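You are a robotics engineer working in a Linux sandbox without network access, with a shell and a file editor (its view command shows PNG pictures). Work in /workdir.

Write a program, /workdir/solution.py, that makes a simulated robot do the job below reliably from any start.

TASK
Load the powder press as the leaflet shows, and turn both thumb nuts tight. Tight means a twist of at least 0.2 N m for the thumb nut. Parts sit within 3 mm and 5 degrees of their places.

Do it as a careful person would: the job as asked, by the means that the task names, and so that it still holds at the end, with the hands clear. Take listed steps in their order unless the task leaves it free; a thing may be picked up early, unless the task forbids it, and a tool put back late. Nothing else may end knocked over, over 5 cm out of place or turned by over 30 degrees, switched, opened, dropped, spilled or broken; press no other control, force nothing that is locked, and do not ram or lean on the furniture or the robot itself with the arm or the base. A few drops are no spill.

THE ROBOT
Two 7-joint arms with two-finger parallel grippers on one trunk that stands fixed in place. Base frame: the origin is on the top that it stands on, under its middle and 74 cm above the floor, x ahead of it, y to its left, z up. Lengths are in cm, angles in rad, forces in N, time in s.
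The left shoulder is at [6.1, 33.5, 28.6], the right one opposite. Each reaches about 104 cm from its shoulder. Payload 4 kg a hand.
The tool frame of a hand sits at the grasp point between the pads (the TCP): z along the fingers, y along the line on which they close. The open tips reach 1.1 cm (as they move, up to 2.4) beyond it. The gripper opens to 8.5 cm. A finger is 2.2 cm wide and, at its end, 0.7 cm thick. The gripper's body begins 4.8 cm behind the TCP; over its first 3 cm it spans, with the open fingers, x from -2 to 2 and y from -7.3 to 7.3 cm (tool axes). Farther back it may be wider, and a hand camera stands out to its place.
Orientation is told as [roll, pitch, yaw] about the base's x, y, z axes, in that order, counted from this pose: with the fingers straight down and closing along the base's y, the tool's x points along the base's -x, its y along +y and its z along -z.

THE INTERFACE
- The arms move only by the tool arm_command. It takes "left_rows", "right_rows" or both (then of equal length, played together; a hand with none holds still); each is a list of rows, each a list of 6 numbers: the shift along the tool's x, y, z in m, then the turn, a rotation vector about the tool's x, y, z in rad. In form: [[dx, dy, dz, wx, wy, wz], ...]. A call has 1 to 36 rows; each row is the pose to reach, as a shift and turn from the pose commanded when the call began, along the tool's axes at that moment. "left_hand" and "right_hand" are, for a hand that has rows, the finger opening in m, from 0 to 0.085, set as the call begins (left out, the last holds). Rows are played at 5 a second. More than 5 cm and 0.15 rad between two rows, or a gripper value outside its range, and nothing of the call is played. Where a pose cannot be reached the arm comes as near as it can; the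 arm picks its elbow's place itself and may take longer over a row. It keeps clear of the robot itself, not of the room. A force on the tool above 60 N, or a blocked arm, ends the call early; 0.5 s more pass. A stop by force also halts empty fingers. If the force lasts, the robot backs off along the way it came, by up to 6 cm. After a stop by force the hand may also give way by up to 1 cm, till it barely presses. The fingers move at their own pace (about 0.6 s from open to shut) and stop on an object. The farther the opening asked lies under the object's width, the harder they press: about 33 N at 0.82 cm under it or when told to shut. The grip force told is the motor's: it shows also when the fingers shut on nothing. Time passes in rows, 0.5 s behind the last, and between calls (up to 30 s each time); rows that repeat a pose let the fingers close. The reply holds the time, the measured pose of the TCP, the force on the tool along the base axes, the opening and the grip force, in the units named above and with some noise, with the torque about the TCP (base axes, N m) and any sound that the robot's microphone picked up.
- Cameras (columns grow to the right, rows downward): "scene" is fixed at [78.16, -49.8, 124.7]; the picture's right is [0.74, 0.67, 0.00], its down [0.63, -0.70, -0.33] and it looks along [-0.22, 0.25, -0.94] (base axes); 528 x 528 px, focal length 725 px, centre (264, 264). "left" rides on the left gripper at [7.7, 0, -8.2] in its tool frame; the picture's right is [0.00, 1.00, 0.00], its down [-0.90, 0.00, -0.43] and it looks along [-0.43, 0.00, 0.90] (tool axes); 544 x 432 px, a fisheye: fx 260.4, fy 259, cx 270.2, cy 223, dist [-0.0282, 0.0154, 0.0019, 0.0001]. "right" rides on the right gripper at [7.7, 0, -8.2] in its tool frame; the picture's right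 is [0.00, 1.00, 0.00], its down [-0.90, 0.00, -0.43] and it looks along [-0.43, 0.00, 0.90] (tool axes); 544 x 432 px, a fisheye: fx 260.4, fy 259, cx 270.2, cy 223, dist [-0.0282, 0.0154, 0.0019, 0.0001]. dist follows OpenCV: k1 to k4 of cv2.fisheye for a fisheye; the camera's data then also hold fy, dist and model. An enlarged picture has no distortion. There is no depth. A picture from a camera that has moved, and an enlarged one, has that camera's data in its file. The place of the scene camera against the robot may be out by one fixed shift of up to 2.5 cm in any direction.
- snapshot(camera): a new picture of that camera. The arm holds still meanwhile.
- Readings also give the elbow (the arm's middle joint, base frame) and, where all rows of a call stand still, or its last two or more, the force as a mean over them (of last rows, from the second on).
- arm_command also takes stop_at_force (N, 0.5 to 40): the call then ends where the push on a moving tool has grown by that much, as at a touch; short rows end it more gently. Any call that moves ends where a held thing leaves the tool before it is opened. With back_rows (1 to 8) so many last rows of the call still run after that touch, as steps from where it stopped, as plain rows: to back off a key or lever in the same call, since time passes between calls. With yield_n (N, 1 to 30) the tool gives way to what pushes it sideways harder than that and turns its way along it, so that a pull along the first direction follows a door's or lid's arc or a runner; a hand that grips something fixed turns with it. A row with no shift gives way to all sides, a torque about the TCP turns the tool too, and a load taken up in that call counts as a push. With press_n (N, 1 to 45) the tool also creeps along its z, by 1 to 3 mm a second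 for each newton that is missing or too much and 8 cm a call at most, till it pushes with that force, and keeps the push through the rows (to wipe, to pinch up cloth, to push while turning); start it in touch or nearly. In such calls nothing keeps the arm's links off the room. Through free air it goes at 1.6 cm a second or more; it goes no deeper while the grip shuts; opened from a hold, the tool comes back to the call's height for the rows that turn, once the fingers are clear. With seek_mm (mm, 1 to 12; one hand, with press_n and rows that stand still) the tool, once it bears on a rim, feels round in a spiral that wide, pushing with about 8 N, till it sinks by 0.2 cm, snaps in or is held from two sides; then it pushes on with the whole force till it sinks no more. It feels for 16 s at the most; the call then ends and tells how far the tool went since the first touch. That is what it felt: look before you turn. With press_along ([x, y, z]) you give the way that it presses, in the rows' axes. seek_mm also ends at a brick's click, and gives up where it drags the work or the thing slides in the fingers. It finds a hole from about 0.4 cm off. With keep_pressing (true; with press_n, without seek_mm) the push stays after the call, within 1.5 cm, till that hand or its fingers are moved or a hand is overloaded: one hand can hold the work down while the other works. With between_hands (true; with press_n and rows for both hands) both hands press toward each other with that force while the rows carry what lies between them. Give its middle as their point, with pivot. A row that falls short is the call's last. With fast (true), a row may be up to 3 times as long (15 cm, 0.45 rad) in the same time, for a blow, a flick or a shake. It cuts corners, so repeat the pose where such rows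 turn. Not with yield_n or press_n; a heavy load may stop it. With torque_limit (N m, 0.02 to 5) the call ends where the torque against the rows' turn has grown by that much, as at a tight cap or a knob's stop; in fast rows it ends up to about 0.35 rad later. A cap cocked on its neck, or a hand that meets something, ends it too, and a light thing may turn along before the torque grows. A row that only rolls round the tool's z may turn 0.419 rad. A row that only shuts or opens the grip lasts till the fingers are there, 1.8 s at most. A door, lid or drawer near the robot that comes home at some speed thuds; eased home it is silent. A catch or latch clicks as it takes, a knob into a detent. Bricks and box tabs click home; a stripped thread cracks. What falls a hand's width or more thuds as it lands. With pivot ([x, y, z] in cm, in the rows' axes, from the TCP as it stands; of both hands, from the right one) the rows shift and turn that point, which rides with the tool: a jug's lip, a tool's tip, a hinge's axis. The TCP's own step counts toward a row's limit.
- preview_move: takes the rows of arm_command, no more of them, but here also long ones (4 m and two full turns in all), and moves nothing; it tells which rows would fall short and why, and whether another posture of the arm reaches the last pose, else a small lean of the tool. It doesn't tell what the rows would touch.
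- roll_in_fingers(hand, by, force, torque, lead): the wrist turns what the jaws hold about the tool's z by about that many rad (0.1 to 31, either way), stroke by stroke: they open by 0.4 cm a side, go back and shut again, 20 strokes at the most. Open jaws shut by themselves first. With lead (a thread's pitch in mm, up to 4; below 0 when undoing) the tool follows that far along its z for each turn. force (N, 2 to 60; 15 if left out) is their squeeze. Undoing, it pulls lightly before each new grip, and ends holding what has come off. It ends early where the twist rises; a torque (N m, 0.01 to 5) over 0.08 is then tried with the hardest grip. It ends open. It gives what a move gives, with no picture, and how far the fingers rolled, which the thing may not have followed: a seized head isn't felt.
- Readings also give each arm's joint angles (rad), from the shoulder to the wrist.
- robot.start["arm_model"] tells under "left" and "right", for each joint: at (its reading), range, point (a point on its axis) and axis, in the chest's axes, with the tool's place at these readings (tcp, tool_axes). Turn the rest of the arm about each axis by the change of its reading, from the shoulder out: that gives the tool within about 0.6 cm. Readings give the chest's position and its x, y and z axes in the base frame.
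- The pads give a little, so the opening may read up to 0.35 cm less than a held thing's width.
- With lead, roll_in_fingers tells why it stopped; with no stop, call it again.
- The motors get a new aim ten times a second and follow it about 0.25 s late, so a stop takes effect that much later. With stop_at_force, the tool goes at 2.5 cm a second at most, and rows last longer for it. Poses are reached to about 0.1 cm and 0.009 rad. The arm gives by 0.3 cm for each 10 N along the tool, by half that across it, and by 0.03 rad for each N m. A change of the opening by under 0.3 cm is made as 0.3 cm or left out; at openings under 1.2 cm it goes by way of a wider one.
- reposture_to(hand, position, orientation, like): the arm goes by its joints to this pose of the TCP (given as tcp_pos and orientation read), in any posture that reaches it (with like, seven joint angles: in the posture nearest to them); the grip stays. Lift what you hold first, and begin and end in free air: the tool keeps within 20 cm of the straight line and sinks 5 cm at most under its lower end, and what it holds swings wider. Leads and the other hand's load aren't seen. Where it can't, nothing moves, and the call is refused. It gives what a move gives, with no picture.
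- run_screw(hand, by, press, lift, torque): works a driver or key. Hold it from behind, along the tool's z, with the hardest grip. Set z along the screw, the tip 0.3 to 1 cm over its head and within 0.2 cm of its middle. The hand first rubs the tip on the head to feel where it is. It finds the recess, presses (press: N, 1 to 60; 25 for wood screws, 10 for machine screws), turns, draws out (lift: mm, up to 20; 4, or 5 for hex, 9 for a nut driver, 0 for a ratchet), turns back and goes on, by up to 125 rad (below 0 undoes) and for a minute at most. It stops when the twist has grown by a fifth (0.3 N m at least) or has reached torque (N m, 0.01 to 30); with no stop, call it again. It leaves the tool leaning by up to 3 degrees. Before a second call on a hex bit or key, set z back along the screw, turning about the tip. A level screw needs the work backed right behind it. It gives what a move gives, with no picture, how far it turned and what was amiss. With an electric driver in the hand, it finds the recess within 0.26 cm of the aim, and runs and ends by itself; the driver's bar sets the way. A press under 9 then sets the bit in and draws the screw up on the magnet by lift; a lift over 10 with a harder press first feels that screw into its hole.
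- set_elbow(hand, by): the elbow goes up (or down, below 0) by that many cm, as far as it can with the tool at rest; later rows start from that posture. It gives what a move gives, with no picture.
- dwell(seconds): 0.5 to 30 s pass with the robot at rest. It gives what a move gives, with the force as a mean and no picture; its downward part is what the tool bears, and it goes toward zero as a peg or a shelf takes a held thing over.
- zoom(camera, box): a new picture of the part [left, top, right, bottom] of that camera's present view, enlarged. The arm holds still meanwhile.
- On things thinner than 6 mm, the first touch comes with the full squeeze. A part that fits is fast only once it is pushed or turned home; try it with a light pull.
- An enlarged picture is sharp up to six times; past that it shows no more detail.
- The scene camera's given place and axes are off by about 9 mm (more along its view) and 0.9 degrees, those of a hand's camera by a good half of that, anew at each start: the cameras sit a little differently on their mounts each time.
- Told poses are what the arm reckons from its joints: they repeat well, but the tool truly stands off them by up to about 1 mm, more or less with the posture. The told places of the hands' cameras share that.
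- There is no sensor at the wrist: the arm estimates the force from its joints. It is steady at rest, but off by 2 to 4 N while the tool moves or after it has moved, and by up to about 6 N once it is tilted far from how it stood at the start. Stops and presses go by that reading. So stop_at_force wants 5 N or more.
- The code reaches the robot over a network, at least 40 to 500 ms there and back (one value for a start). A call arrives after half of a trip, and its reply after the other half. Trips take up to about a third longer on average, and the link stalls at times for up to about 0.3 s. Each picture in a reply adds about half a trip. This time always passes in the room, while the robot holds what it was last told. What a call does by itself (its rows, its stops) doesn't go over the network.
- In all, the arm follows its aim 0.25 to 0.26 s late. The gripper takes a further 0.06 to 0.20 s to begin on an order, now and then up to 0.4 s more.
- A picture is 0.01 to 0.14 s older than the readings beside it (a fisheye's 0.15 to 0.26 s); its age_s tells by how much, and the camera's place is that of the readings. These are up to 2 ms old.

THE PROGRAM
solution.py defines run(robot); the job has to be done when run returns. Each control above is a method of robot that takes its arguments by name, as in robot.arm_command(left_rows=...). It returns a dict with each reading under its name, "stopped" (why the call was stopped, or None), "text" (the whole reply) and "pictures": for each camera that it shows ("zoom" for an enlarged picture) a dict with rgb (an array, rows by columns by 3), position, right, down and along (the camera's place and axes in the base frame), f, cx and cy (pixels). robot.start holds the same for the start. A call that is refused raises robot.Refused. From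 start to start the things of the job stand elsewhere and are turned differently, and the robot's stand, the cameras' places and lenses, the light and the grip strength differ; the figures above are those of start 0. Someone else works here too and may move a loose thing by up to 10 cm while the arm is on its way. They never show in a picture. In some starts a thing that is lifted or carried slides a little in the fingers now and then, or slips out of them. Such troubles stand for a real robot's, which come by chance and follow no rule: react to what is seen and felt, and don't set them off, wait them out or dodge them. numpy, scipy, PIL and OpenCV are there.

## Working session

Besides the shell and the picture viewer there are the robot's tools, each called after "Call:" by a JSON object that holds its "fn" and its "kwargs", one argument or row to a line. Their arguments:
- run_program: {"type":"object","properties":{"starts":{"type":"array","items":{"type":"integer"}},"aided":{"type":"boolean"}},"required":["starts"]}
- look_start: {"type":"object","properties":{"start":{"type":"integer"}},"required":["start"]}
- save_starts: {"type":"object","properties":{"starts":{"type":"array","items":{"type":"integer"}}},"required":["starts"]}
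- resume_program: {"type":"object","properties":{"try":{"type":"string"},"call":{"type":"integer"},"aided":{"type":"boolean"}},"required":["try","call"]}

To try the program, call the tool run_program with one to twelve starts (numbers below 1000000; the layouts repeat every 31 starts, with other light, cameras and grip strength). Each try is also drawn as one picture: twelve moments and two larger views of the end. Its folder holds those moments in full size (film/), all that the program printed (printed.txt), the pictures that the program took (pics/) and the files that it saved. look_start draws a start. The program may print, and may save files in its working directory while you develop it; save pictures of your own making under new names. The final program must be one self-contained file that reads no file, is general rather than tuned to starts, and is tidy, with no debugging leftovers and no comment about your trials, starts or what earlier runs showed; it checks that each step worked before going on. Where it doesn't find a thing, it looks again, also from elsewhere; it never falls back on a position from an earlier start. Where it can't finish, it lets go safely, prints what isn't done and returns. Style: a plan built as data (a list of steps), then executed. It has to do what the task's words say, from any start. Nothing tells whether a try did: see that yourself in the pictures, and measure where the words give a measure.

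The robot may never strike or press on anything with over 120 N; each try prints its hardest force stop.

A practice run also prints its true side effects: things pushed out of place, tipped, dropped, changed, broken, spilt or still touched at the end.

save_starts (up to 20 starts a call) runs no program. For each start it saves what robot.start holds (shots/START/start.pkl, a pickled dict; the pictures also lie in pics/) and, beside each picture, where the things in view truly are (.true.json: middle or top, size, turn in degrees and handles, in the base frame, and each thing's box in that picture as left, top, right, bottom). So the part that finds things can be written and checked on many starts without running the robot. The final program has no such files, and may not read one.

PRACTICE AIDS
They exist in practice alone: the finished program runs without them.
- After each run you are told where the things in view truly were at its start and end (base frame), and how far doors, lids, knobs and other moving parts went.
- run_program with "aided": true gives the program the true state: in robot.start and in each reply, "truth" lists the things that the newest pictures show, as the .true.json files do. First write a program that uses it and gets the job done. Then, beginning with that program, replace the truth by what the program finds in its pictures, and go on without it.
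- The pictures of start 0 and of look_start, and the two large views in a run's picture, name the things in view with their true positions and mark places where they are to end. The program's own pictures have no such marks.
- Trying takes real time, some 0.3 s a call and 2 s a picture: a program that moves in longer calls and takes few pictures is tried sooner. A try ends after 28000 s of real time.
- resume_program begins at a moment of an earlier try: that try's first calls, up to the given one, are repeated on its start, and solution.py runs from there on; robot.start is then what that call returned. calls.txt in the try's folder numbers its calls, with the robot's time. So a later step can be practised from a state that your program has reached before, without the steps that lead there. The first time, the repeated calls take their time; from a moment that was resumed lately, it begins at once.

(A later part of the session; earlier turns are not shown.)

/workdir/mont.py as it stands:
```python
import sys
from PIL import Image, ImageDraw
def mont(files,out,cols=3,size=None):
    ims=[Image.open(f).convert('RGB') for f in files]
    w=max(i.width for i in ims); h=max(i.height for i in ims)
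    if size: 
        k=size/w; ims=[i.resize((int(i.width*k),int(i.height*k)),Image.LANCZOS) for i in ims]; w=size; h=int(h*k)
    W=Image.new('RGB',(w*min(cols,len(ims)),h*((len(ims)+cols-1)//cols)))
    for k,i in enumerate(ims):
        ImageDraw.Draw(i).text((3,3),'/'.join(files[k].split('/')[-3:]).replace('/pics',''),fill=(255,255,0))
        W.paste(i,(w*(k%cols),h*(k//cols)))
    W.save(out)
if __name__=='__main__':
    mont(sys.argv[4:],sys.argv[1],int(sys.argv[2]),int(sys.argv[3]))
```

View /workdir/pics/m1.png

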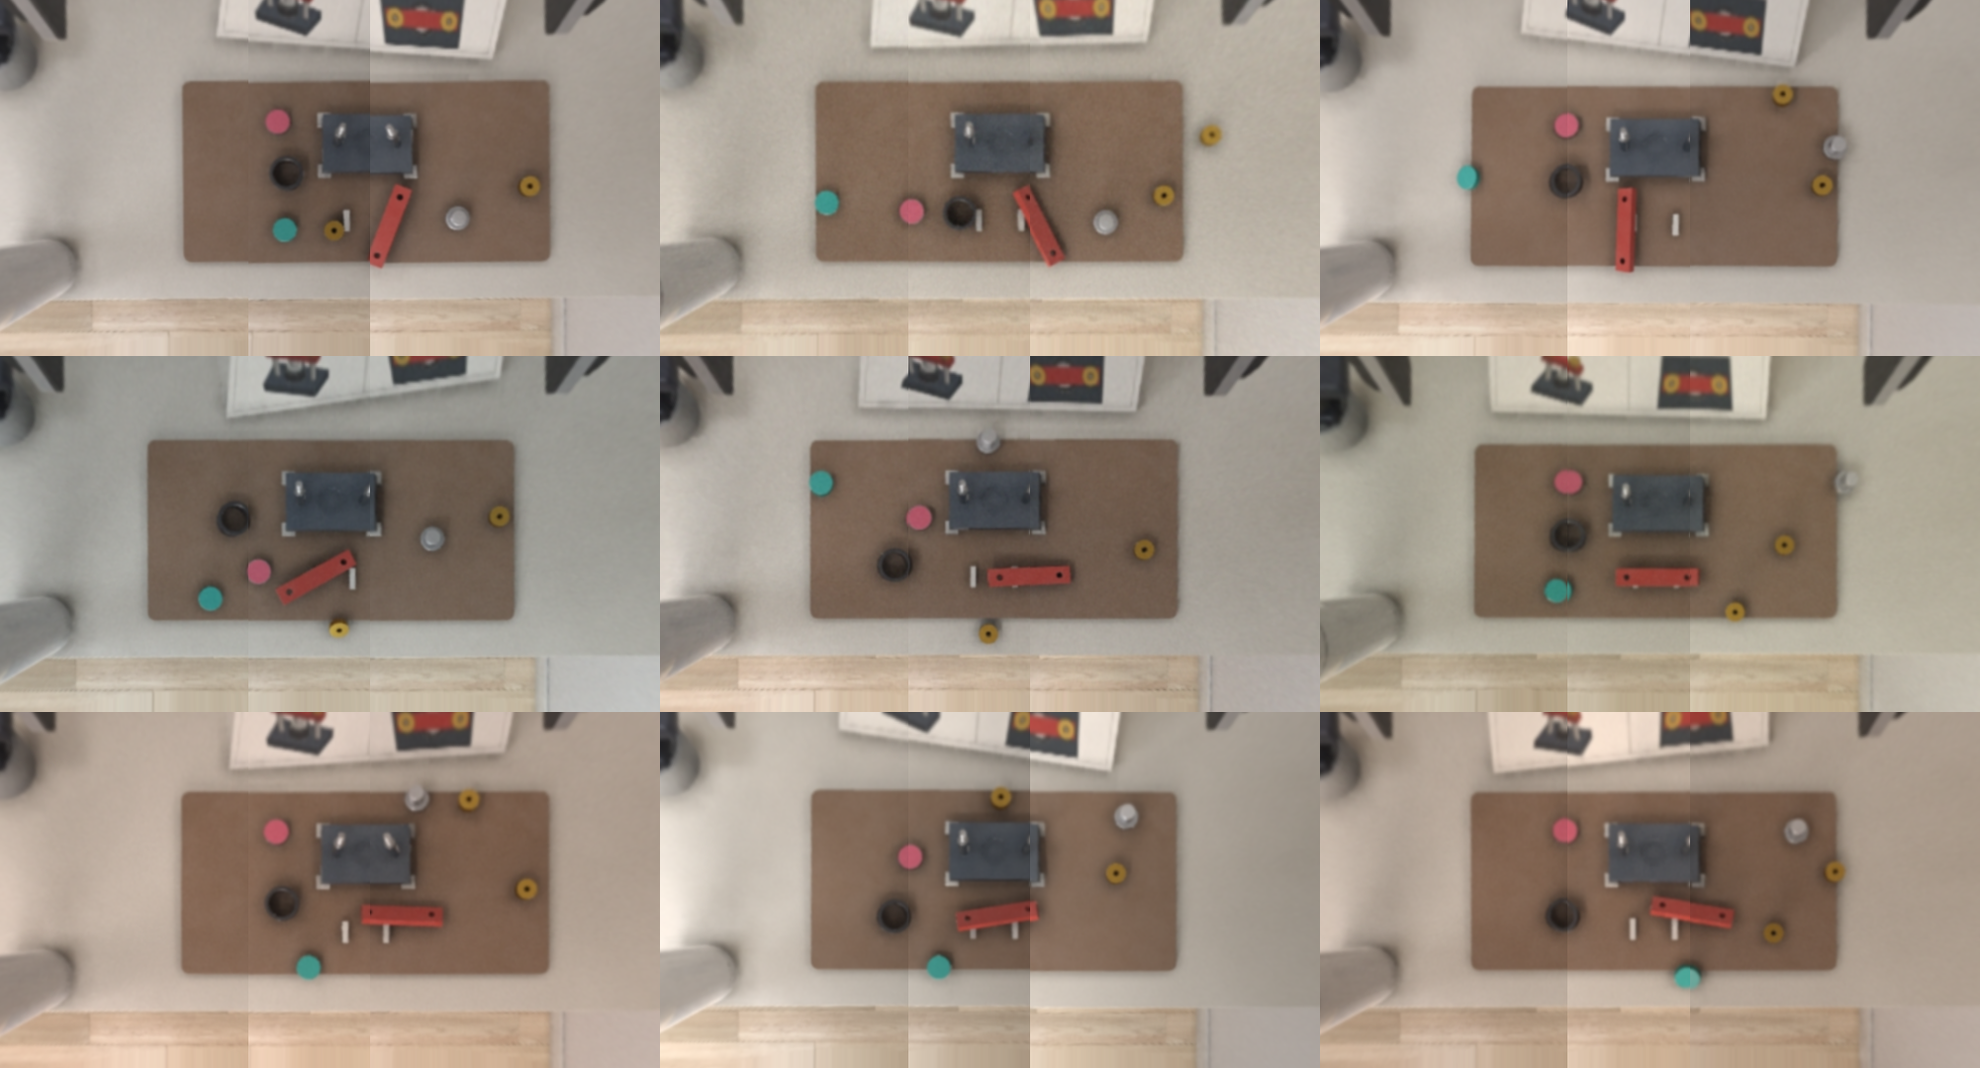

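```bash
cd /workdir; ls; cat src/a_core.py
```

```text
base.py
dev.py
e1.py
e2.py
e3.py
e4.py
geo.py
geo2.py
kin.py
mlog.py
mont.py
pics
runs
shots
solution.py
src
start0
tab.py
"""Loads the powder press as its leaflet shows and turns both thumb nuts tight.

The right arm does the work. Parts are found by colour and outline in the hand camera's pictures,
and their poses are measured by fitting edge models to enlarged pictures. Lengths are in cm.
"""
import itertools
from dataclasses import dataclass, field

import cv2
import numpy as np
from scipy.spatial.transform import Rotation

X, Y, Z = np.eye(3)
PI = np.pi


class Trouble(Exception):
    """Something did not go as planned."""


# ---------------------------------------------------------------- geometry

def turn(vector):
    return Rotation.from_rotvec(vector).as_matrix()


def turn_of(matrix):
    return Rotation.from_matrix(matrix).as_rotvec()


def unit(vector):
    return vector / np.maximum(np.linalg.norm(vector, axis=-1, keepdims=True), 1e-9)


def swing(a, b):
    """The shortest turn, as a rotation vector, that takes direction a to direction b."""
    axis = np.cross(a, b)
    size = np.linalg.norm(axis)
    return (axis / size if size > 1e-9 else X) * np.arctan2(size, np.dot(a, b))


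def angle(a, b):
    return float(np.linalg.norm(swing(a, b)))


def wrap(value, near=0.0, period=2 * PI):
    return near + (value - near + period / 2) % period - period / 2


class Pose:
    def __init__(self, p=(0, 0, 0), R=np.eye(3)):
        self.p, self.R = np.array(p, float), R

    def __call__(self, points):
        return np.asarray(points, float) @ self.R.T + self.p

    def __matmul__(self, other):
        return Pose(self(other.p), self.R @ other.R)

    def local(self, points):
        return (np.asarray(points, float) - self.p) @ self.R

    def inverse(self):
        return Pose(-self.p @ self.R, self.R.T)

    def moved(self, shift, spin=(0, 0, 0)):
        return Pose(self.p + shift, turn(spin) @ self.R)

    def at_height(self, z):
        return Pose([self.p[0], self.p[1], z], self.R)

    @property
    def axis(self):
        return self.R[:, 2]

    @property
    def heading(self):
        return np.arctan2(self.R[1, 0], self.R[0, 0])


# ---------------------------------------------------------------- the arm

FINGERS_DOWN = np.diag([-1.0, 1.0, -1.0])
SHOULDER = np.array([6.1, -33.5, 28.6])
WRIST_TO_TCP = 31.0
WRIST_REACH = (26.5, 71.5)
OPEN = 8.5
TRAVEL_Z = 14.0


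def hand_axes(yaw, lean=(0, 0, 0)):
    return turn(lean) @ turn(yaw * Z) @ FINGERS_DOWN


def yaw_and_lean(R, near=PI):
    lean = swing(-Z, R[:, 2])
    return wrap(Pose(R=turn(-lean) @ R @ FINGERS_DOWN).heading, near), lean


def reachable(pose):
    return WRIST_REACH[0] < np.linalg.norm(pose([0, 0, -WRIST_TO_TCP]) - SHOULDER) < WRIST_REACH[1]


def tip_reach(opening):
    """How far the fingertips stand beyond the TCP."""
    return np.sqrt(5.75 ** 2 - (opening / 2 - 0.55) ** 2) - 3.33


class Arm:
    def __init__(self, robot, side):
        self.robot, self.side = robot, side
        self.offset = np.zeros(3)  # from the arm's own reckoning to the one that the pictures carry
        self.reply = robot.start

    def read(self, name):
        return self.reply[f"{self.side}_{name}"]

    @property
    def pose(self):
        R = Rotation.from_euler("xyz", self.read("orientation")).as_matrix() @ FINGERS_DOWN
        return Pose(self.read("tcp_pos") + self.offset, R)

    @property
    def opening(self):
        return self.read("grip_width")

    def call(self, control, **arguments):
        self.reply = getattr(self.robot, control)(**arguments)
        return self.reply["stopped"]

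    def play(self, rows, opening=None, **options):
        options[f"{self.side}_rows"] = [[float(v) for v in row] for row in rows]
        if opening is not None:
            options[f"{self.side}_hand"] = float(np.clip(opening, 0, OPEN)) / 100
        return self.call("arm_command", **options)

    def grip(self, opening):
        self.play([np.zeros(6)] * 4, opening)

    def path(self, goals, step):
        """Poses a row apart. The working hand's yaw stays within the range of its wrist."""
        here = self.pose
        working = self.side == "right"
        yaw, lean = yaw_and_lean(here.R, PI + self.read("joint angles")[6] if working else 0.0)
        state, states = np.r_[here.p, lean, yaw], []
        for goal in goals:
            yaw, lean = yaw_and_lean(goal.R, state[6])
            if working and abs(yaw - state[6]) > 0.2:
                yaw = wrap(yaw, PI)
            change = np.r_[goal.p, lean, yaw] - state
            count = int(max(np.linalg.norm(change[:3]) / step, (np.linalg.norm(change[3:6]) + abs(change[6])) / 0.135)) + 1
            states += [state + change * (k + 1) / count for k in range(count)]
            state = states[-1]
        return [Pose(s[:3], hand_axes(s[6], s[3:6])) for s in states]

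    def move(self, *goals, step=4.0, opening=None, **options):
        """Goes through the goals; returns why it was stopped, or None."""
        poses = self.path(goals, step)
        poses.append(poses[-1])
        while poses:
            here, rows = self.pose.inverse(), []
            while poses and len(rows) < 36 and (not rows or np.linalg.norm(rows[-1][3:]) < 2.7):
                row = here @ poses.pop(0)
                rows.append(np.r_[row.p / 100, turn_of(row.R)])
            stopped = self.play(rows, opening, **options)
            if stopped:
                return stopped
            if np.linalg.norm(here(self.pose.p) - row.p) > 0.6 or np.linalg.norm(turn_of(row.R.T @ here.R @ self.pose.R)) > 0.06:
                return "the arm fell short"
        return None

    def go(self, *goals, **options):
        stopped = self.move(*goals, **options)
        if stopped:
            raise Trouble(stopped)

    def travel(self, goal, **options):
        """Goes to the goal above everything on the table."""
        here = self.pose
        self.go(here.at_height(max(here.p[2], TRAVEL_Z)), goal.at_height(max(goal.p[2], TRAVEL_Z)), goal, **options)

    def reposture(self):
        """Takes the working posture: elbow up, wrist in the middle of its range."""
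        stopped = self.call("reposture_to", hand=self.side, position=[48, -28, 30], orientation=[0, 0, PI],
                            like=[0.2, 0.45, 0.1, 1.45, 0.0, 1.2, 0.0])
        if stopped:
            raise Trouble(stopped)


# ---------------------------------------------------------------- the hand camera

MOUNT = Pose([7.7, 0.0, -8.1], np.array([[0, -0.9028, -0.43], [1, 0, 0], [0, -0.43, 0.9028]]))


def mount_error(values):
    return Pose(values[:3], turn(values[3:6]))


class View:
    """A picture of the hand camera, with the pose of the tool when it was taken."""

    def __init__(self, picture, opening, error):
        self.lens, self.rgb, self.opening = picture, picture["rgb"], opening
        u, _, v = np.linalg.svd(np.c_[picture["right"], picture["down"], picture["along"]])
        self.told = Pose(picture["position"], u @ v)
        self.tool = self.told @ MOUNT.inverse()
        self.camera = self.told @ error
        self.smooth = cv2.GaussianBlur(self.rgb.astype(np.float32), (0, 0), 0.9)

    def project(self, points, camera=None):
        return to_pixels(self.lens, (camera or self.camera).local(points))

    def scale(self, point):
        """Pixels to the cm at that point."""
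        return self.lens["f"] / max(self.camera.local(point)[2], 1.0)

    def inside(self, pixels, border=3):
        height, width = self.rgb.shape[:2]
        return ((pixels > border) & (pixels < [width - 1 - border, height - 1 - border])).all(-1)

    def sample(self, pixels):
        pixels = pixels.astype(np.float32)
        return cv2.remap(self.smooth, pixels[..., 0], pixels[..., 1], cv2.INTER_LINEAR, borderMode=cv2.BORDER_REPLICATE)


def to_pixels(lens, points):
    xy, depth = points[..., :2], points[..., 2:]
    if lens.get("model") == "fisheye":
        theta = np.arctan2(np.linalg.norm(xy, axis=-1, keepdims=True), depth)
        xy = unit(xy) * theta * (1 + sum(k * theta ** (2 * i + 2) for i, k in enumerate(lens["dist"])))
    else:
        xy = xy / np.maximum(depth, 0.1)
    return xy * [lens["f"], lens.get("fy", lens["f"])] + [lens["cx"] - 0.5, lens["cy"] - 0.5]


class Camera:
    def __init__(self, robot, arm):
        self.robot, self.arm = robot, arm
        self.lens = robot.start["pictures"]["right"]
        self.error = Pose()

    def view(self, picture):
        view = View(picture, self.arm.opening, self.error)
        self.arm.offset = view.tool.p - self.arm.read("tcp_pos")
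        return view

    def wide(self):
        return self.view(self.robot.snapshot(camera="right")["pictures"]["right"])

    def close(self, points, margin):
        """An enlarged picture that holds the points with a margin round them."""
        around = np.asarray(points, float).reshape(-1, 1, 3) + margin * np.r_[np.eye(3), -np.eye(3)]
        pixels = to_pixels(self.lens, (self.arm.pose @ MOUNT @ self.error).local(around.reshape(-1, 3)))
        low, high = pixels.min(0), pixels.max(0)
        half = np.clip((high - low).max() / 2, 46, 170)
        middle = np.clip((low + high) / 2, half, np.array(self.lens["rgb"].shape[1::-1]) - half)
        box = [int(v) for v in np.r_[middle - half, middle + half]]
        return self.view(self.robot.zoom(camera="right", box=box)["pictures"]["zoom"])


def viewpoint(target, sideways, yaw=PI):
    """A pose within reach, above everything on the table, from which the camera sees the target."""
    outward = unit((target - SHOULDER) * [1, 1, 0])
    for lean in np.radians([0, 8, -8, 16, -16, 24, -24, 32, -32, 40, -40]):
        R = hand_axes(yaw, np.cross(outward, Z) * lean)
        pose = Pose(target - R @ [2.5, sideways, 12.0], R)
        pose = pose.at_height(max(pose.p[2], TRAVEL_Z + 5 * abs(lean)))
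        if reachable(pose):
            return pose
    raise Trouble("it lies out of reach")


SURVEYS = [[Pose([x, -18, 32], hand_axes(PI / 2)) for x in (28, 47, 65)],
           [Pose([x, y, 26], hand_axes(PI, Y * lean)) for x, y, lean in
            ((68, -30, -0.3), (68, -10, -0.3), (46, -10, 0), (46, -30, 0), (28, -26, 0.2), (28, -12, 0.2))]]
CALIBRATION_VIEWS = [(5, -4, 21, PI / 2), (-4, -5, 14, PI / 2), (-6, -6, 15, PI), (4, 4, 16, 1.5 * PI),
                     (-3, 2, 21, 1.5 * PI), (4, 4, 20, PI), (0, 0, 13, PI)]
```

```bash
cd /workdir; cat src/d_log.py src/e_collect.py dev.py; cat geo2.py; nproc; free -g; python3 -c "import cv2, scipy, numpy; print(cv2.__version__, scipy.__version__, numpy.__version__)"
```

```text
import pickle as _pk
class _Log:
    def __init__(s, robot):
        s._r=robot; s.start=robot.start; s.Refused=robot.Refused; s.log=[('start',{},s._slim(robot.start))]
    def _slim(s,o):
        o=dict(o); o.pop('text',None)
        if o.get('pictures'):
            o['pictures']={c:{k:(cv2.imencode('.png',v)[1] if k=='rgb' else v) for k,v in p.items()} for c,p in o['pictures'].items()}
        return o
    def note(s,*a): s.log.append(('note',a,None))
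    def __getattr__(s,n):
        def f(**k):
            o=getattr(s._r,n)(**k); s.log.append((n,k,s._slim(o))); return o
        return f
    def dump(s): _pk.dump(s.log,open('log.pkl','wb'))
def run(robot):
    robot=_Log(robot)
    try:
        T=robot.start['truth']
        left=Arm(robot,'left'); arm=Arm(robot,'right'); cam=Camera(robot,arm)
        left.go(left.pose.at_height(41),Pose([52,18,42],left.pose.R)); print('left elbow',left.read('elbow'))
        arm.reposture()
        for k,S in enumerate(SURVEYS):
            for p in S:
                s=arm.move(p); robot.note('survey',k); cam.wide()
                if s: print('survey',p.p,s)
        T={(t['name'],round(t['centre'][0]),round(t['centre'][1])):t for n,_,o in robot.log if o for t in o.get('truth',[])}
        T=list(T.values()); robot.note('truth',T)
        b=np.array([t for t in T if 'bed' in t['name']][0]['centre'])*[1,1,0]
        box=b+np.array([[x,y,2.6] for x in(-6.8,6.8) for y in (-4.2,4.2)]+[[-4.6,0,9.4],[4.6,0,9.4]])
        for x,y,z,yaw in CALIBRATION_VIEWS:
            s=arm.move(Pose(b+[x,y,z],hand_axes(yaw))); robot.note('cal'); cam.close(box,1.5)
            if s: print('cal',x,y,z,s)
        for t in sorted(T,key=lambda t:t['centre'][0]):
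            n=t['name'].split()[-1]
            if n in('bed','board','leaflet'): continue
            c=np.array(t['centre'])
            pts=[c] if n!='bridge' else [c+turn(np.radians(t['yaw'])*Z)@X*k for k in(-5,5)]
            for side in (-5,5):
                p=viewpoint(c,side); s=arm.move(p); robot.note('part',n,t); cam.close(pts,4.2)
                if s: print(n,c,p.p.round(1),s,arm.pose.p.round(1),arm.read('joint angles'))
        print('elbow',arm.read('elbow'))
        arm.grip(0); print('grip',arm.read('finger_force'))
    finally:
        robot.dump()
import pickle, glob, sys, time, numpy as np, cv2
from PIL import Image
np.set_printoptions(precision=3,suppress=True,linewidth=170)
def load(path):
    L=pickle.load(open(path+'/log.pkl','rb'))
    for n,a,o in L:
        if o and o.get('pictures'):
            for p in o['pictures'].values(): p['rgb']=cv2.imdecode(p['rgb'],1)
    return L
def shots(L):
    """(note, picture, opening, reply) for every hand picture"""
    note=None; w=8.5; out=[]
    for n,a,o in L:
        if n=='note': note=a; continue
        if 'right_grip_width' in o: w=o['right_grip_width']
        if n in('zoom','snapshot'): out.append((note,list(o['pictures'].values())[0],w,o))
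    return out
def truth(L): return [a[1] for n,a,o in L if n=='note' and a[0]=='truth'][0]
def grid(ims,cols,size,out='pics/m1.png'):
    h=int(size*max(i.shape[0]/i.shape[1] for i in ims))
    W=Image.new('RGB',(size*min(cols,len(ims)),h*((len(ims)+cols-1)//cols)))
    for k,i in enumerate(ims): W.paste(Image.fromarray(i).resize((size,int(size*i.shape[0]/i.shape[1])),Image.LANCZOS),(size*(k%cols),h*(k//cols)))
    W.save(out)
RUNS=sorted(glob.glob('runs/009_*')+glob.glob('runs/010_*'))
from geo import *
L=pickle.load(open('runs/006_start0/log.pkl','rb')); L4=pickle.load(open('runs/004_start0/log.pkl','rb'))
get=lambda t,L=L:[V(d['pictures']['zoom']) for d in L if d['tag']==t]
B=dict(BED,top=2.6,z1=7,sx=4.6,r3=.32,tx=.5,ty=.25,tz=-.1,wx=-.01)
x=fit(get('bed')+get('bed',L4),bed,B,CAL[:6]+['x','y','yaw'],[20,14,10,8,5,3,2])
fit(get('bed')+get('bed',L4),bed,x,CAL[:6]+['x','y','yaw','L','W','rr','sx','r1','z1','r2','r3','z2'],[3,2,2])
fit(get('bed')+get('bed',L4),bed,x,CAL+['x','y','yaw'],[3,2,2])
fit(get('bed'),bed,x,CAL[:6]+['x','y','yaw'],[3,2,2])
fit(get('bed')[:4],bed,x,CAL[:6]+['x','y','yaw'],[3,2,2])
cal=cal_of(x)
def lathe(circles,solid):
    def m(x,v,vis):
        o=np.array([x['x'],x['y'],x['z']]); eye=v.pose(cal)[0]-o
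        g=lambda k: x[k] if isinstance(k,str) else k
        E=[circle(0,0,g(r),g(z),64) for r,z in circles]
        P=np.vstack([e[0] for e in E]);T=np.vstack([e[1] for e in E])
        def inside(Q):
            r=np.hypot(Q[...,0],Q[...,1]); m=0
            for ri,ro,z0,z1 in solid: m=m|(cyl(Q,0,0,g(ro),g(z0),g(z1),.02)&(r>g(ri)+.02 if ri else True))
            return m>0
        return P+o,T,visible(P,eye,inside) if vis else None,cal
    return m
def go(name,m,x,free,k=slice(0,4)):
    print(name); vs=get(name)[k]
    x=fit(vs,m,x,['x','y'],[12,10,8,5]); fit(vs,m,x,['x','y']+free,[6,5,4,3,3,2],(f'pics/g_{name}.png',[0]))
go('pan',lathe([('r','h'),('r2','h'),('r',0)],[(0,'r',0,'h')]),dict(x=36.44,y=-12.6,z=.8,r=1.85,r2=1.77,h=1.),['r','r2','h','z'])
go('ring',lathe([('r','h'),('r2','h'),('r3','h2'),('r',0)],[('r2','r',0,'h')]),dict(x=39.44,y=-23.3,z=.8,r=2.5,r2=2.0,r3=1.9,h=2.,h2=1.9),['r','r2','r3','h2','h','z'])
go('tile',lathe([('r','h1'),('r2','h'),('r','h0')],[(0,'r','h0','h1'),(0,'r2',0,'h')]),dict(x=27.65,y=-12.3,z=.8,r=1.8,r2=1.68,h=1.2,h1=1.08,h0=.12),['r','r2','h','h1','h0'])
go('plunger',lathe([('r','h1'),('r2','h'),('r','h0'),('r2','h1')],[(0,'r','h0','h1'),(0,'r2',0,'h')]),dict(x=51.95,y=-35.7,z=0,r=1.8,r2=1.1,h=2.4,h1=.8,h0=.1),['r','r2','h','h1','h0'])
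go('nut',lathe([('r','h'),('r2','h'),('r3',0)],[('r2','r',0,'h')]),dict(x=74.75,y=-22.7,z=.8,r=1.47,r2=.43,r3=1.5,h=1.5),['r','r2','r3','h'])
def br(x,v,vis):
    R=rv([0,0,x['yaw']]);o=np.array([x['x'],x['y'],0]);a,b,z=x['L']/2,x['W']/2,x['top']
    E=[seg([-a,-b,z],[a,-b,z],30),seg([-a,b,z],[a,b,z],30),seg([-a,-b,z],[-a,b,z]),seg([a,-b,z],[a,b,z]),circle(x['sx'],0,x['rr'],z),circle(-x['sx'],0,x['rr'],z)]
    P=np.vstack([e[0] for e in E]);T=np.vstack([e[1] for e in E]); return P@R.T+o,T@R.T,np.ones(len(P),bool),cal
go('bridge',br,dict(x=50.44,y=-25.7,yaw=0,L=12.4,W=2.6,top=3.,sx=4.6,rr=.48),['yaw','L','W','top','sx','rr'])
from mont import mont
mont([f'pics/g_{n}.png' for n in 'pan ring tile plunger nut bridge'.split()],'pics/m1.png',3,600)
2
               total        used        free      shared  buff/cache   available
Mem:               3           0           3           0           0           3
Swap:              0           0           0
4.12.0 1.16.1 2.3.5
```

```bash
cd /workdir; cat geo.py; echo ------; cat e3.py; echo -----; cat base.py | head -80; ls runs; cat shots/0/pics/000_scene.true.json | head -60
```

```text
# development tool: measure part geometry by fitting edges in many views
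import numpy as np, cv2, pickle
from scipy.spatial.transform import Rotation as Rot
from scipy.ndimage import map_coordinates
from PIL import Image
np.set_printoptions(precision=3,suppress=True,linewidth=170)
def rv(w): return Rot.from_rotvec(w).as_matrix()
class V:
    def __init__(s,c):
        s.p=np.array(c['position']); R=np.c_[c['right'],c['down'],c['along']]; u,_,v=np.linalg.svd(R); s.R=u@v
        s.f,s.c=c['f'],np.array([c['cx'],c['cy']]); s.rgb=c['rgb']
        s.img=cv2.GaussianBlur(np.log(c['rgb'].astype(np.float32)+20),(0,0),0.8)
    def pose(s,cal): return s.p+s.R@cal[:3], s.R@rv(cal[3:6])
    def proj(s,P,cal):
        p,R=s.pose(cal); q=(P-p)@R
        return s.c-0.5+(cal[7:9] if len(cal)>7 else 0)+s.f*(1+(cal[6] if len(cal)>6 else 0))*q[:,:2]/q[:,2:]
def circle(x,y,r,z,n=48):
    a=np.arange(n)*2*np.pi/n
    return np.c_[x+r*np.cos(a),y+r*np.sin(a),np.full(n,z)],np.c_[-np.sin(a),np.cos(a),0*a]
def seg(a,b,n=20):
    a,b=np.array(a,float),np.array(b,float); t=(np.arange(n)[:,None]+.5)/n
    return a+(b-a)*t,np.tile((b-a)/np.linalg.norm(b-a),(n,1))
def sides(x,y,r,z0,z1,eye,n=8):
    d=eye[:2]-[x,y]; a=np.arctan2(d[1],d[0]); b=np.arccos(min(1,r/np.linalg.norm(d)))
    return [seg([x+r*np.cos(t),y+r*np.sin(t),z0],[x+r*np.cos(t),y+r*np.sin(t),z1],n) for t in (a+b,a-b)]
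def cyl(P,x,y,r,z0,z1,m=0.03): return (np.hypot(P[...,0]-x,P[...,1]-y)<r-m)&(P[...,2]>z0+m)&(P[...,2]<z1-m)
def visible(P,eye,inside):
    d=eye-P; d/=np.linalg.norm(d,axis=1)[:,None]
    return ~inside(P[:,None]+d[:,None]*np.arange(.08,10,.08)[None,:,None]).any(1)
def search(v,uv,n,rad):
    s=np.arange(-rad-1,rad+1.01,.5); t=np.c_[-n[:,1],n[:,0]]
    prof=0
    for o in (-2,-1,0,1,2):
        q=uv[:,None]+n[:,None]*s[None,:,None]+t[:,None]*o
        prof=prof+cv2.remap(v.img,q[...,0].astype(np.float32),q[...,1].astype(np.float32),cv2.INTER_LINEAR,borderMode=cv2.BORDER_REPLICATE)/5
    g=np.linalg.norm(prof[:,2:]-prof[:,:-2],axis=2); s=s[1:-1]
    pk=(g[:,1:-1]>=g[:,:-2])&(g[:,1:-1]>g[:,2:])
    sc=np.where(pk,np.sqrt(g[:,1:-1])*np.exp(-.5*(s[1:-1]/(rad*.8))**2),0); k=sc.argmax(1)+1; i=np.arange(len(k))
    a,b,c=g[i,k-1],g[i,k],g[i,k+1]
    return s[k]+.5*.5*(a-c)/np.minimum(a-2*b+c,-1e-9)*pk[i,k-1], b*pk[i,k-1]
def fit(views,model,x,free,rads,out=None,sig=None):
    """model(x,view)->(P world,T world,vis,cal)"""
    x=dict(x); x0=dict(x)
    for rad in rads:
        D=[]
        for v in views:
            P,T,vis,cal=model(x,v,True); uv=v.proj(P,cal); t=v.proj(P+.01*T,cal)-uv; t/=np.linalg.norm(t,axis=1)[:,None]; n=np.c_[t[:,1],-t[:,0]]
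            ok=vis&(uv>3).all(1)&(uv[:,0]<v.rgb.shape[1]-4)&(uv[:,1]<v.rgb.shape[0]-4)
            off,g=search(v,uv,n,rad); D.append((ok&(g>.02),uv+n*off[:,None],n,ok))
        def res(x):
            r=[]
            for v,(ok,tg,n,_) in zip(views,D):
                P,T,_,cal=model(x,v,False); r.append(((v.proj(P,cal)-tg)*n).sum(1)[ok])
            return np.concatenate(r)
        r=res(x); J=np.array([(res({**x,k:x[k]+1e-4})-r)/1e-4 for k in free]).T; d=np.zeros(len(free))
        for it in range(8):
            w=1/(1+((r+J@d)/max(.5,rad*.25))**2)
            H=(J*w[:,None]).T@J+np.eye(len(free))*1; d=-np.linalg.solve(H,(J*w[:,None]).T@r)
        for k,dd in zip(free,d): x[k]+=dd
    r=res(x); print('n',len(r),'med',np.median(abs(r)),'per view',np.array([np.median(abs(q)) for q in np.split(r,np.cumsum([d[0].sum() for d in D])[:-1])]))
    sd=np.sqrt(np.diag(np.linalg.inv(H)))
    print(' '.join(f'{k}={x[k]:.4f}' for k,s in zip(free,sd)))
    if out:
        ims=[]
        for v,d in zip(views,D):
            P,T,vis,cal=model(x,v,True); im=cv2.resize(v.rgb,None,fx=1.5,fy=1.5,interpolation=cv2.INTER_CUBIC)
            for q in v.proj(P,cal)[vis]: cv2.circle(im,tuple(np.round(((q+.5)*1.5-.5)*16).astype(int).tolist()),14,(0,255,0),-1,cv2.LINE_AA,4)
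            ims.append(im)
        Image.fromarray(np.hstack([ims[i] for i in out[1]])).save(out[0])
    return x
CAL=['tx','ty','tz','wx','wy','wz','df','du','dv']
def cal_of(x): return np.array([x.get(k,0.) for k in CAL])
def bed(x,v,vis):
    cal=cal_of(x); R=rv([0,0,x['yaw']]); o=np.array([x['x'],x['y'],0]); eye=(v.pose(cal)[0]-o)@R
    a,b,z=x['L']/2,x['W']/2,x['top']
    E=[seg([-a,-b,z],[a,-b,z],30),seg([-a,b,z],[a,b,z],30),seg([-a,-b,z],[-a,b,z]),seg([a,-b,z],[a,b,z]),circle(0,0,x['rr'],z)]
    for s in (-x['sx'],x['sx']):
        E+=[circle(s,0,x['r1'],x['z1'],24),circle(s,0,x['r3'],x['z2'],16)]+sides(s,0,x['r2'],x['z1']+.3,x['z2']-.3,eye)+sides(s,0,x['r1'],z+1,x['z1'],eye)
    P=np.vstack([e[0] for e in E]);T=np.vstack([e[1] for e in E])
    def inside(Q):
        Q=Q.copy();Q[...,0]=abs(Q[...,0]); return cyl(Q,x['sx'],0,x['r1'],z,x['z1'])|cyl(Q,x['sx'],0,x['r2'],z,x['z2']-.1)
    return P@R.T+o,T@R.T,visible(P,eye,inside) if vis else None,cal
BED=dict(x=50.5,y=-14.2,yaw=0,L=13.6,W=8.4,top=2.4,rr=1.9,sx=4.7,r1=.7,z1=6.7,r2=.4,r3=.3,z2=9.4,**{k:0. for k in CAL})
if __name__=='__main__':
    L=pickle.load(open('runs/004_start0/log.pkl','rb'))
    vs=[V(d['pictures']['zoom']) for d in L if d['tag']=='bed']
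    x=fit(vs,bed,BED,CAL[:6]+['x','y','yaw'],[20,20,14,14,10,8])
    x=fit(vs,bed,x,CAL[:6]+['x','y','yaw','L','W','rr','sx','r1','z1','r2','r3','z2'],[8,8,6,6,4,3,3,2],('pics/f.png',[1,5]))
    x=fit(vs,bed,x,CAL+['x','y','yaw','L','W','rr','sx','r1','z1','r2','r3','z2'],[3,2,2])
------
def tip(w): return 1.07+np.sqrt(5.75**2-(3.7-(8.5-w)/2)**2)-4.4
def run(robot):
    L=Arm(robot,'left'); A=Arm(robot,'right')
    o=L.go([50,20,42])
    T=robot.start['truth']
    B=np.array([*[t for t in T if 'bed' in t['name']][0]['centre'][:2],0])
    D=down(np.pi)
    brief(A.home())
    for dx,dy,z,yaw in ((-6,-7,15,np.pi),(5,5,15,np.pi),(-4,-6,14,np.pi/2),(5,2,20,np.pi*1.4),(0,0,13,np.pi)):
        A.go(B+[dx,dy,z],down(yaw),hold=2); look(A,B+[0,0,4.5],115,'bed')
    nuts=[t for t in T if 'nut' in t['name']]
    get=lambda n:[t for t in T if n in t['name']][0]
    plan=[('pan',get('pan'),3.7,.45,2.3,0),('ring',get('ring'),5,.6,2.6,0),('tile',get('tile'),3.6,.7,3.3,0),('plunger',get('plunger'),2.2,1.3,4.5,0),
          ('bridge',get('bridge'),2.6,.25,7.0,0),('nut',nuts[0],3,.45,9.3,-4.6),('nut',nuts[1],3,.45,9.3,4.6)]
    for name,t,w,up,zb,dx in plan:
        c=np.array(t['centre']); z0=t['foot_top_z'][0]
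        A.go([*A.p[:2],15],D); A.go([*c[:2],15],D,hand=8.5)
        for ex,ey,z,yaw in ((-4,-6,9,np.pi),(-4,6,9,np.pi),(-9,0,9,np.pi),(0,0,8,np.pi)):
            if c[0]>70: ex-=3
            A.go([c[0]+ex,c[1]+ey,z+(4 if name=='bridge' or abs(c[0]+ex-B[0])<10 else 0)],down(yaw),hold=2); look(A,c,100 if name=='bridge' else 60,name)
        A.go([*c[:2],9],D,hand=w+1.2)
        o=A.go([*c[:2],z0+up+tip(w)],D,step=1.5); brief(o)
        o=A.go(A.p,hand=0,hold=4); brief(o); look(A,A.p-[0,0,2],100 if name=='bridge' else 75,name+'_grip')
        o=A.go([*c[:2],14],D); brief(o); look(A,A.p-[0,0,2],100 if name=='bridge' else 75,name+'_hand')
        g=B+[dx,0,zb+up+tip(w)]
        A.go([*g[:2],15],D); 
        o=A.go(g+[0,0,2.8 if name=='bridge' else 1.5],D,hold=2); look(A,A.p-[0,0,2],120,name+'_over')
        o=A.go(g-[0,0,.5],D,step=.15,hold=0,stop_at_force=6); print(name,'seat',g[2]); brief(o); look(A,A.p-[0,0,2],120,name+'_in')
        if name=='nut':
            for k in range(4):
                o=robot.roll_in_fingers(hand='right',by=31,force=20,torque=0.3,lead=1.25); brief(o)
                A.last=o; A.p=np.array(o['right_tcp_pos']); A.R=rpy2R(o['right_orientation'])
                look(A,A.p-[0,0,2],120,name+'_roll')
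                if o['stopped']: break
        o=A.go(A.p,A.R,hand=w+.8,hold=3); brief(o)
        o=A.go(A.p+[0,0,4],hold=2); o=look(A,B+[dx,0,zb+1],120,name+'_done'); print([q for q in o['truth'] if name in q['name']])
    A.go([*A.p[:2],20])
    dump()
-----
import numpy as np, cv2, pickle
from scipy.spatial.transform import Rotation as Rot
from PIL import Image
R0 = np.diag([-1.0, 1.0, -1.0])
def rpy2R(o): return Rot.from_euler('xyz', o).as_matrix() @ R0
def R2rpy(R): return Rot.from_matrix(R @ R0.T).as_euler('xyz')
def down(yaw, pitch=0, roll=0): return Rot.from_euler('z',yaw).as_matrix()@rpy2R([roll,pitch,0])
def rv(w): return Rot.from_rotvec(w).as_matrix()
def split(R,near):
    z=-R[:,2]; ax=np.cross([0,0,1],z); n=np.linalg.norm(ax); t=ax/n*np.arctan2(n,z[2]) if n>1e-9 else ax
    Z=rv(-t)@R@R0.T; y=np.arctan2(Z[1,0],Z[0,0]); return t,near+(y-near+np.pi)%(2*np.pi)-np.pi
class Arm:
    def __init__(s, robot, side):
        s.r=robot; s.side=side; s.take(robot.start)
    def take(s,o):
        s.last=o; s.p=np.array(o[s.side+'_tcp_pos'],float); s.R=rpy2R(o[s.side+'_orientation']); return o
    def home(s):
        return s.take(s.r.reposture_to(hand='right',position=[50,-28,28],orientation=[0,0,np.pi],like=[0.2,0.45,0.1,1.45,0,1.2,0]))
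    def go(s,p,R=None,hand=None,hold=1,step=4.0,**kw):
        if R is None: R=s.R
        j7=s.last[s.side+'_joint angles'][6]
        t0,y0=split(s.R,np.pi+j7 if s.side=='right' else 0); t1,y1=split(R,y0 if R is s.R or s.side=='left' else np.pi)
        d=np.array(p)-s.p; n=max(1,int(np.ceil(max(np.linalg.norm(d)/step,(abs(y1-y0)+np.linalg.norm(t1-t0))/.13))))
        if abs(y1-y0)>2.6:
            s.go(s.p+d/2,down((y0+y1)/2),hand,0,step); return s.go(p,R,hand,hold,step)
        rows=[list(np.r_[s.R.T@d*k/100,Rot.from_matrix(s.R.T@rv(t0+(t1-t0)*k)@down(y0+(y1-y0)*k)).as_rotvec()]) for k in np.arange(1,n+1)/n]
        rows+= [rows[-1]]*hold
        a={s.side+'_rows':rows}
        if hand is not None: a[s.side+'_hand']=hand/100
        o=s.take(s.r.arm_command(**a,**kw))
        if not o['stopped'] and np.linalg.norm(s.p-p)>.4: print('SHORT',p,o['text'])
        return o
def truth(o,name):
    return [t for t in o['truth'] if name in t['name']]
LOG=[]
def keep(o,tag=''):
    d={k:v for k,v in o.items() if k!='pictures'}; d['tag']=tag
    d['pictures']=o.get('pictures',{}); LOG.append(d); return o
def dump(): pickle.dump(LOG,open('log.pkl','wb'))
def project(c,P):
    d=np.array(P,float)-c['position']; x,y,z=d@c['right'],d@c['down'],d@c['along']
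    if c.get('model')=='fisheye':
        r=np.hypot(x,y); th=np.arctan2(r,z); k=c['dist']
        td=th*(1+k[0]*th**2+k[1]*th**4+k[2]*th**6+k[3]*th**8)
        return np.array([c['cx']+c['f']*td*x/r,c['cy']+c['fy']*td*y/r])
    return np.array([c['cx']+c['f']*x/z,c['cy']+c['f']*y/z])
def look(A,P,half,tag):
    R=rpy2R(A.last['right_orientation']);p=np.array(A.last['right_tcp_pos'])
    C=R@np.array([[0,-.903,-.43],[1,0,0],[0,-.43,.903]])
    c=dict(A.r.start['pictures']['right']); c.update(position=p+R@[7.7,0,-8.1],right=C[:,0],down=C[:,1],along=C[:,2])
    u,v=project(c,P)
    u=np.clip(u,half,544-half); v=np.clip(v,half,432-half)
    o=A.r.zoom(camera='right',box=[int(u-half),int(v-half),int(u+half),int(v+half)])
    o['pose']=(p,R); o['grip']=A.last['right_grip_width']
    return keep(o,tag)
def brief(o):
    print({k.replace('right_',''):v for k,v in o.items() if k not in('text','pictures','truth','pose') and not k.startswith(('left','chest'))})
003_start0
004_start0
005_start0
006_start0
007_start0
008_start0
009_start20
009_start22
009_start25
009_start26
009_start4
009_start9
010_start32
010_start33
010_start36
010_start41
010_start42
010_start44
010_start46
010_start47
010_start50
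010_start52
010_start60
010_start61
{"time_s": 0.0, "things": [{"name": "blush powder pan", "centre": [36.5, -12.6, 1.3], "size": [3.7, 3.7, 1.0], "yaw": -87.0, "tilt": 0, "foot_top_z": [0.8, 1.8], "box": [221, 202, 241, 222]}, {"name": "guide ring", "centre": [39.5, -23.3, 1.8], "size": [5.0, 5.0, 2.0], "yaw": 8.0, "tilt": 0, "foot_top_z": [0.8, 2.8], "box": [189, 246, 217, 275]}, {"name": "pressing tile", "centre": [27.7, -12.3, 1.4], "size": [3.6, 3.6, 1.2], "yaw": -18.0, "tilt": 0, "foot_top_z": [0.8, 2.0], "box": [189, 172, 208, 191]}, {"name": "plunger", "centre": [52.0, -35.7, 1.2], "size": [3.6, 3.6, 2.4], "yaw": -30.0, "tilt": 0, "foot_top_z": [0.0, 2.4], "box": [195, 346, 216, 367]}, {"name": "press bridge", "centre": [50.5, -25.7, 2.4], "size": [12.4, 2.6, 1.2], "yaw": 0.0, "tilt": 0, "foot_top_z": [1.8, 3.0], "box": [208, 280, 269, 336]}, {"name": "thumb nut", "centre": [74.8, -22.7, 1.6], "size": [3.0, 3.0, 1.5], "yaw": 73.0, "tilt": 0, "foot_top_z": [0.8, 2.3], "box": [345, 379, 363, 398]}, {"name": "thumb nut", "centre": [72.1, -16.8, 1.6], "size": [3.0, 3.0, 1.5], "yaw": 118.0, "tilt": 0, "foot_top_z": [0.8, 2.3], "box": [355, 344, 373, 362]}, {"name": "press leaflet", "centre": [50.0, 13.1, 13.3], "size": [42.0, 19.3, 26.5], "yaw": 7.0, "tilt": 0, "foot_top_z": [0.0, 26.5], "box": [256, 15, 528, 264]}, {"name": "press bed", "centre": [50.5, -14.2, 5.1], "size": [13.6, 8.4, 8.6], "yaw": 0.0, "tilt": 0, "foot_top_z": [0.8, 9.4], "box": [238, 224, 325, 306]}, {"name": "brown work board", "centre": [50.5, -18.2, 0.9], "size": [56.0, 28.0, 1.8], "yaw": 0.0, "tilt": 0, "foot_top_z": [0.0, 1.8], "box": [107, 142, 433, 443]}]}
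```

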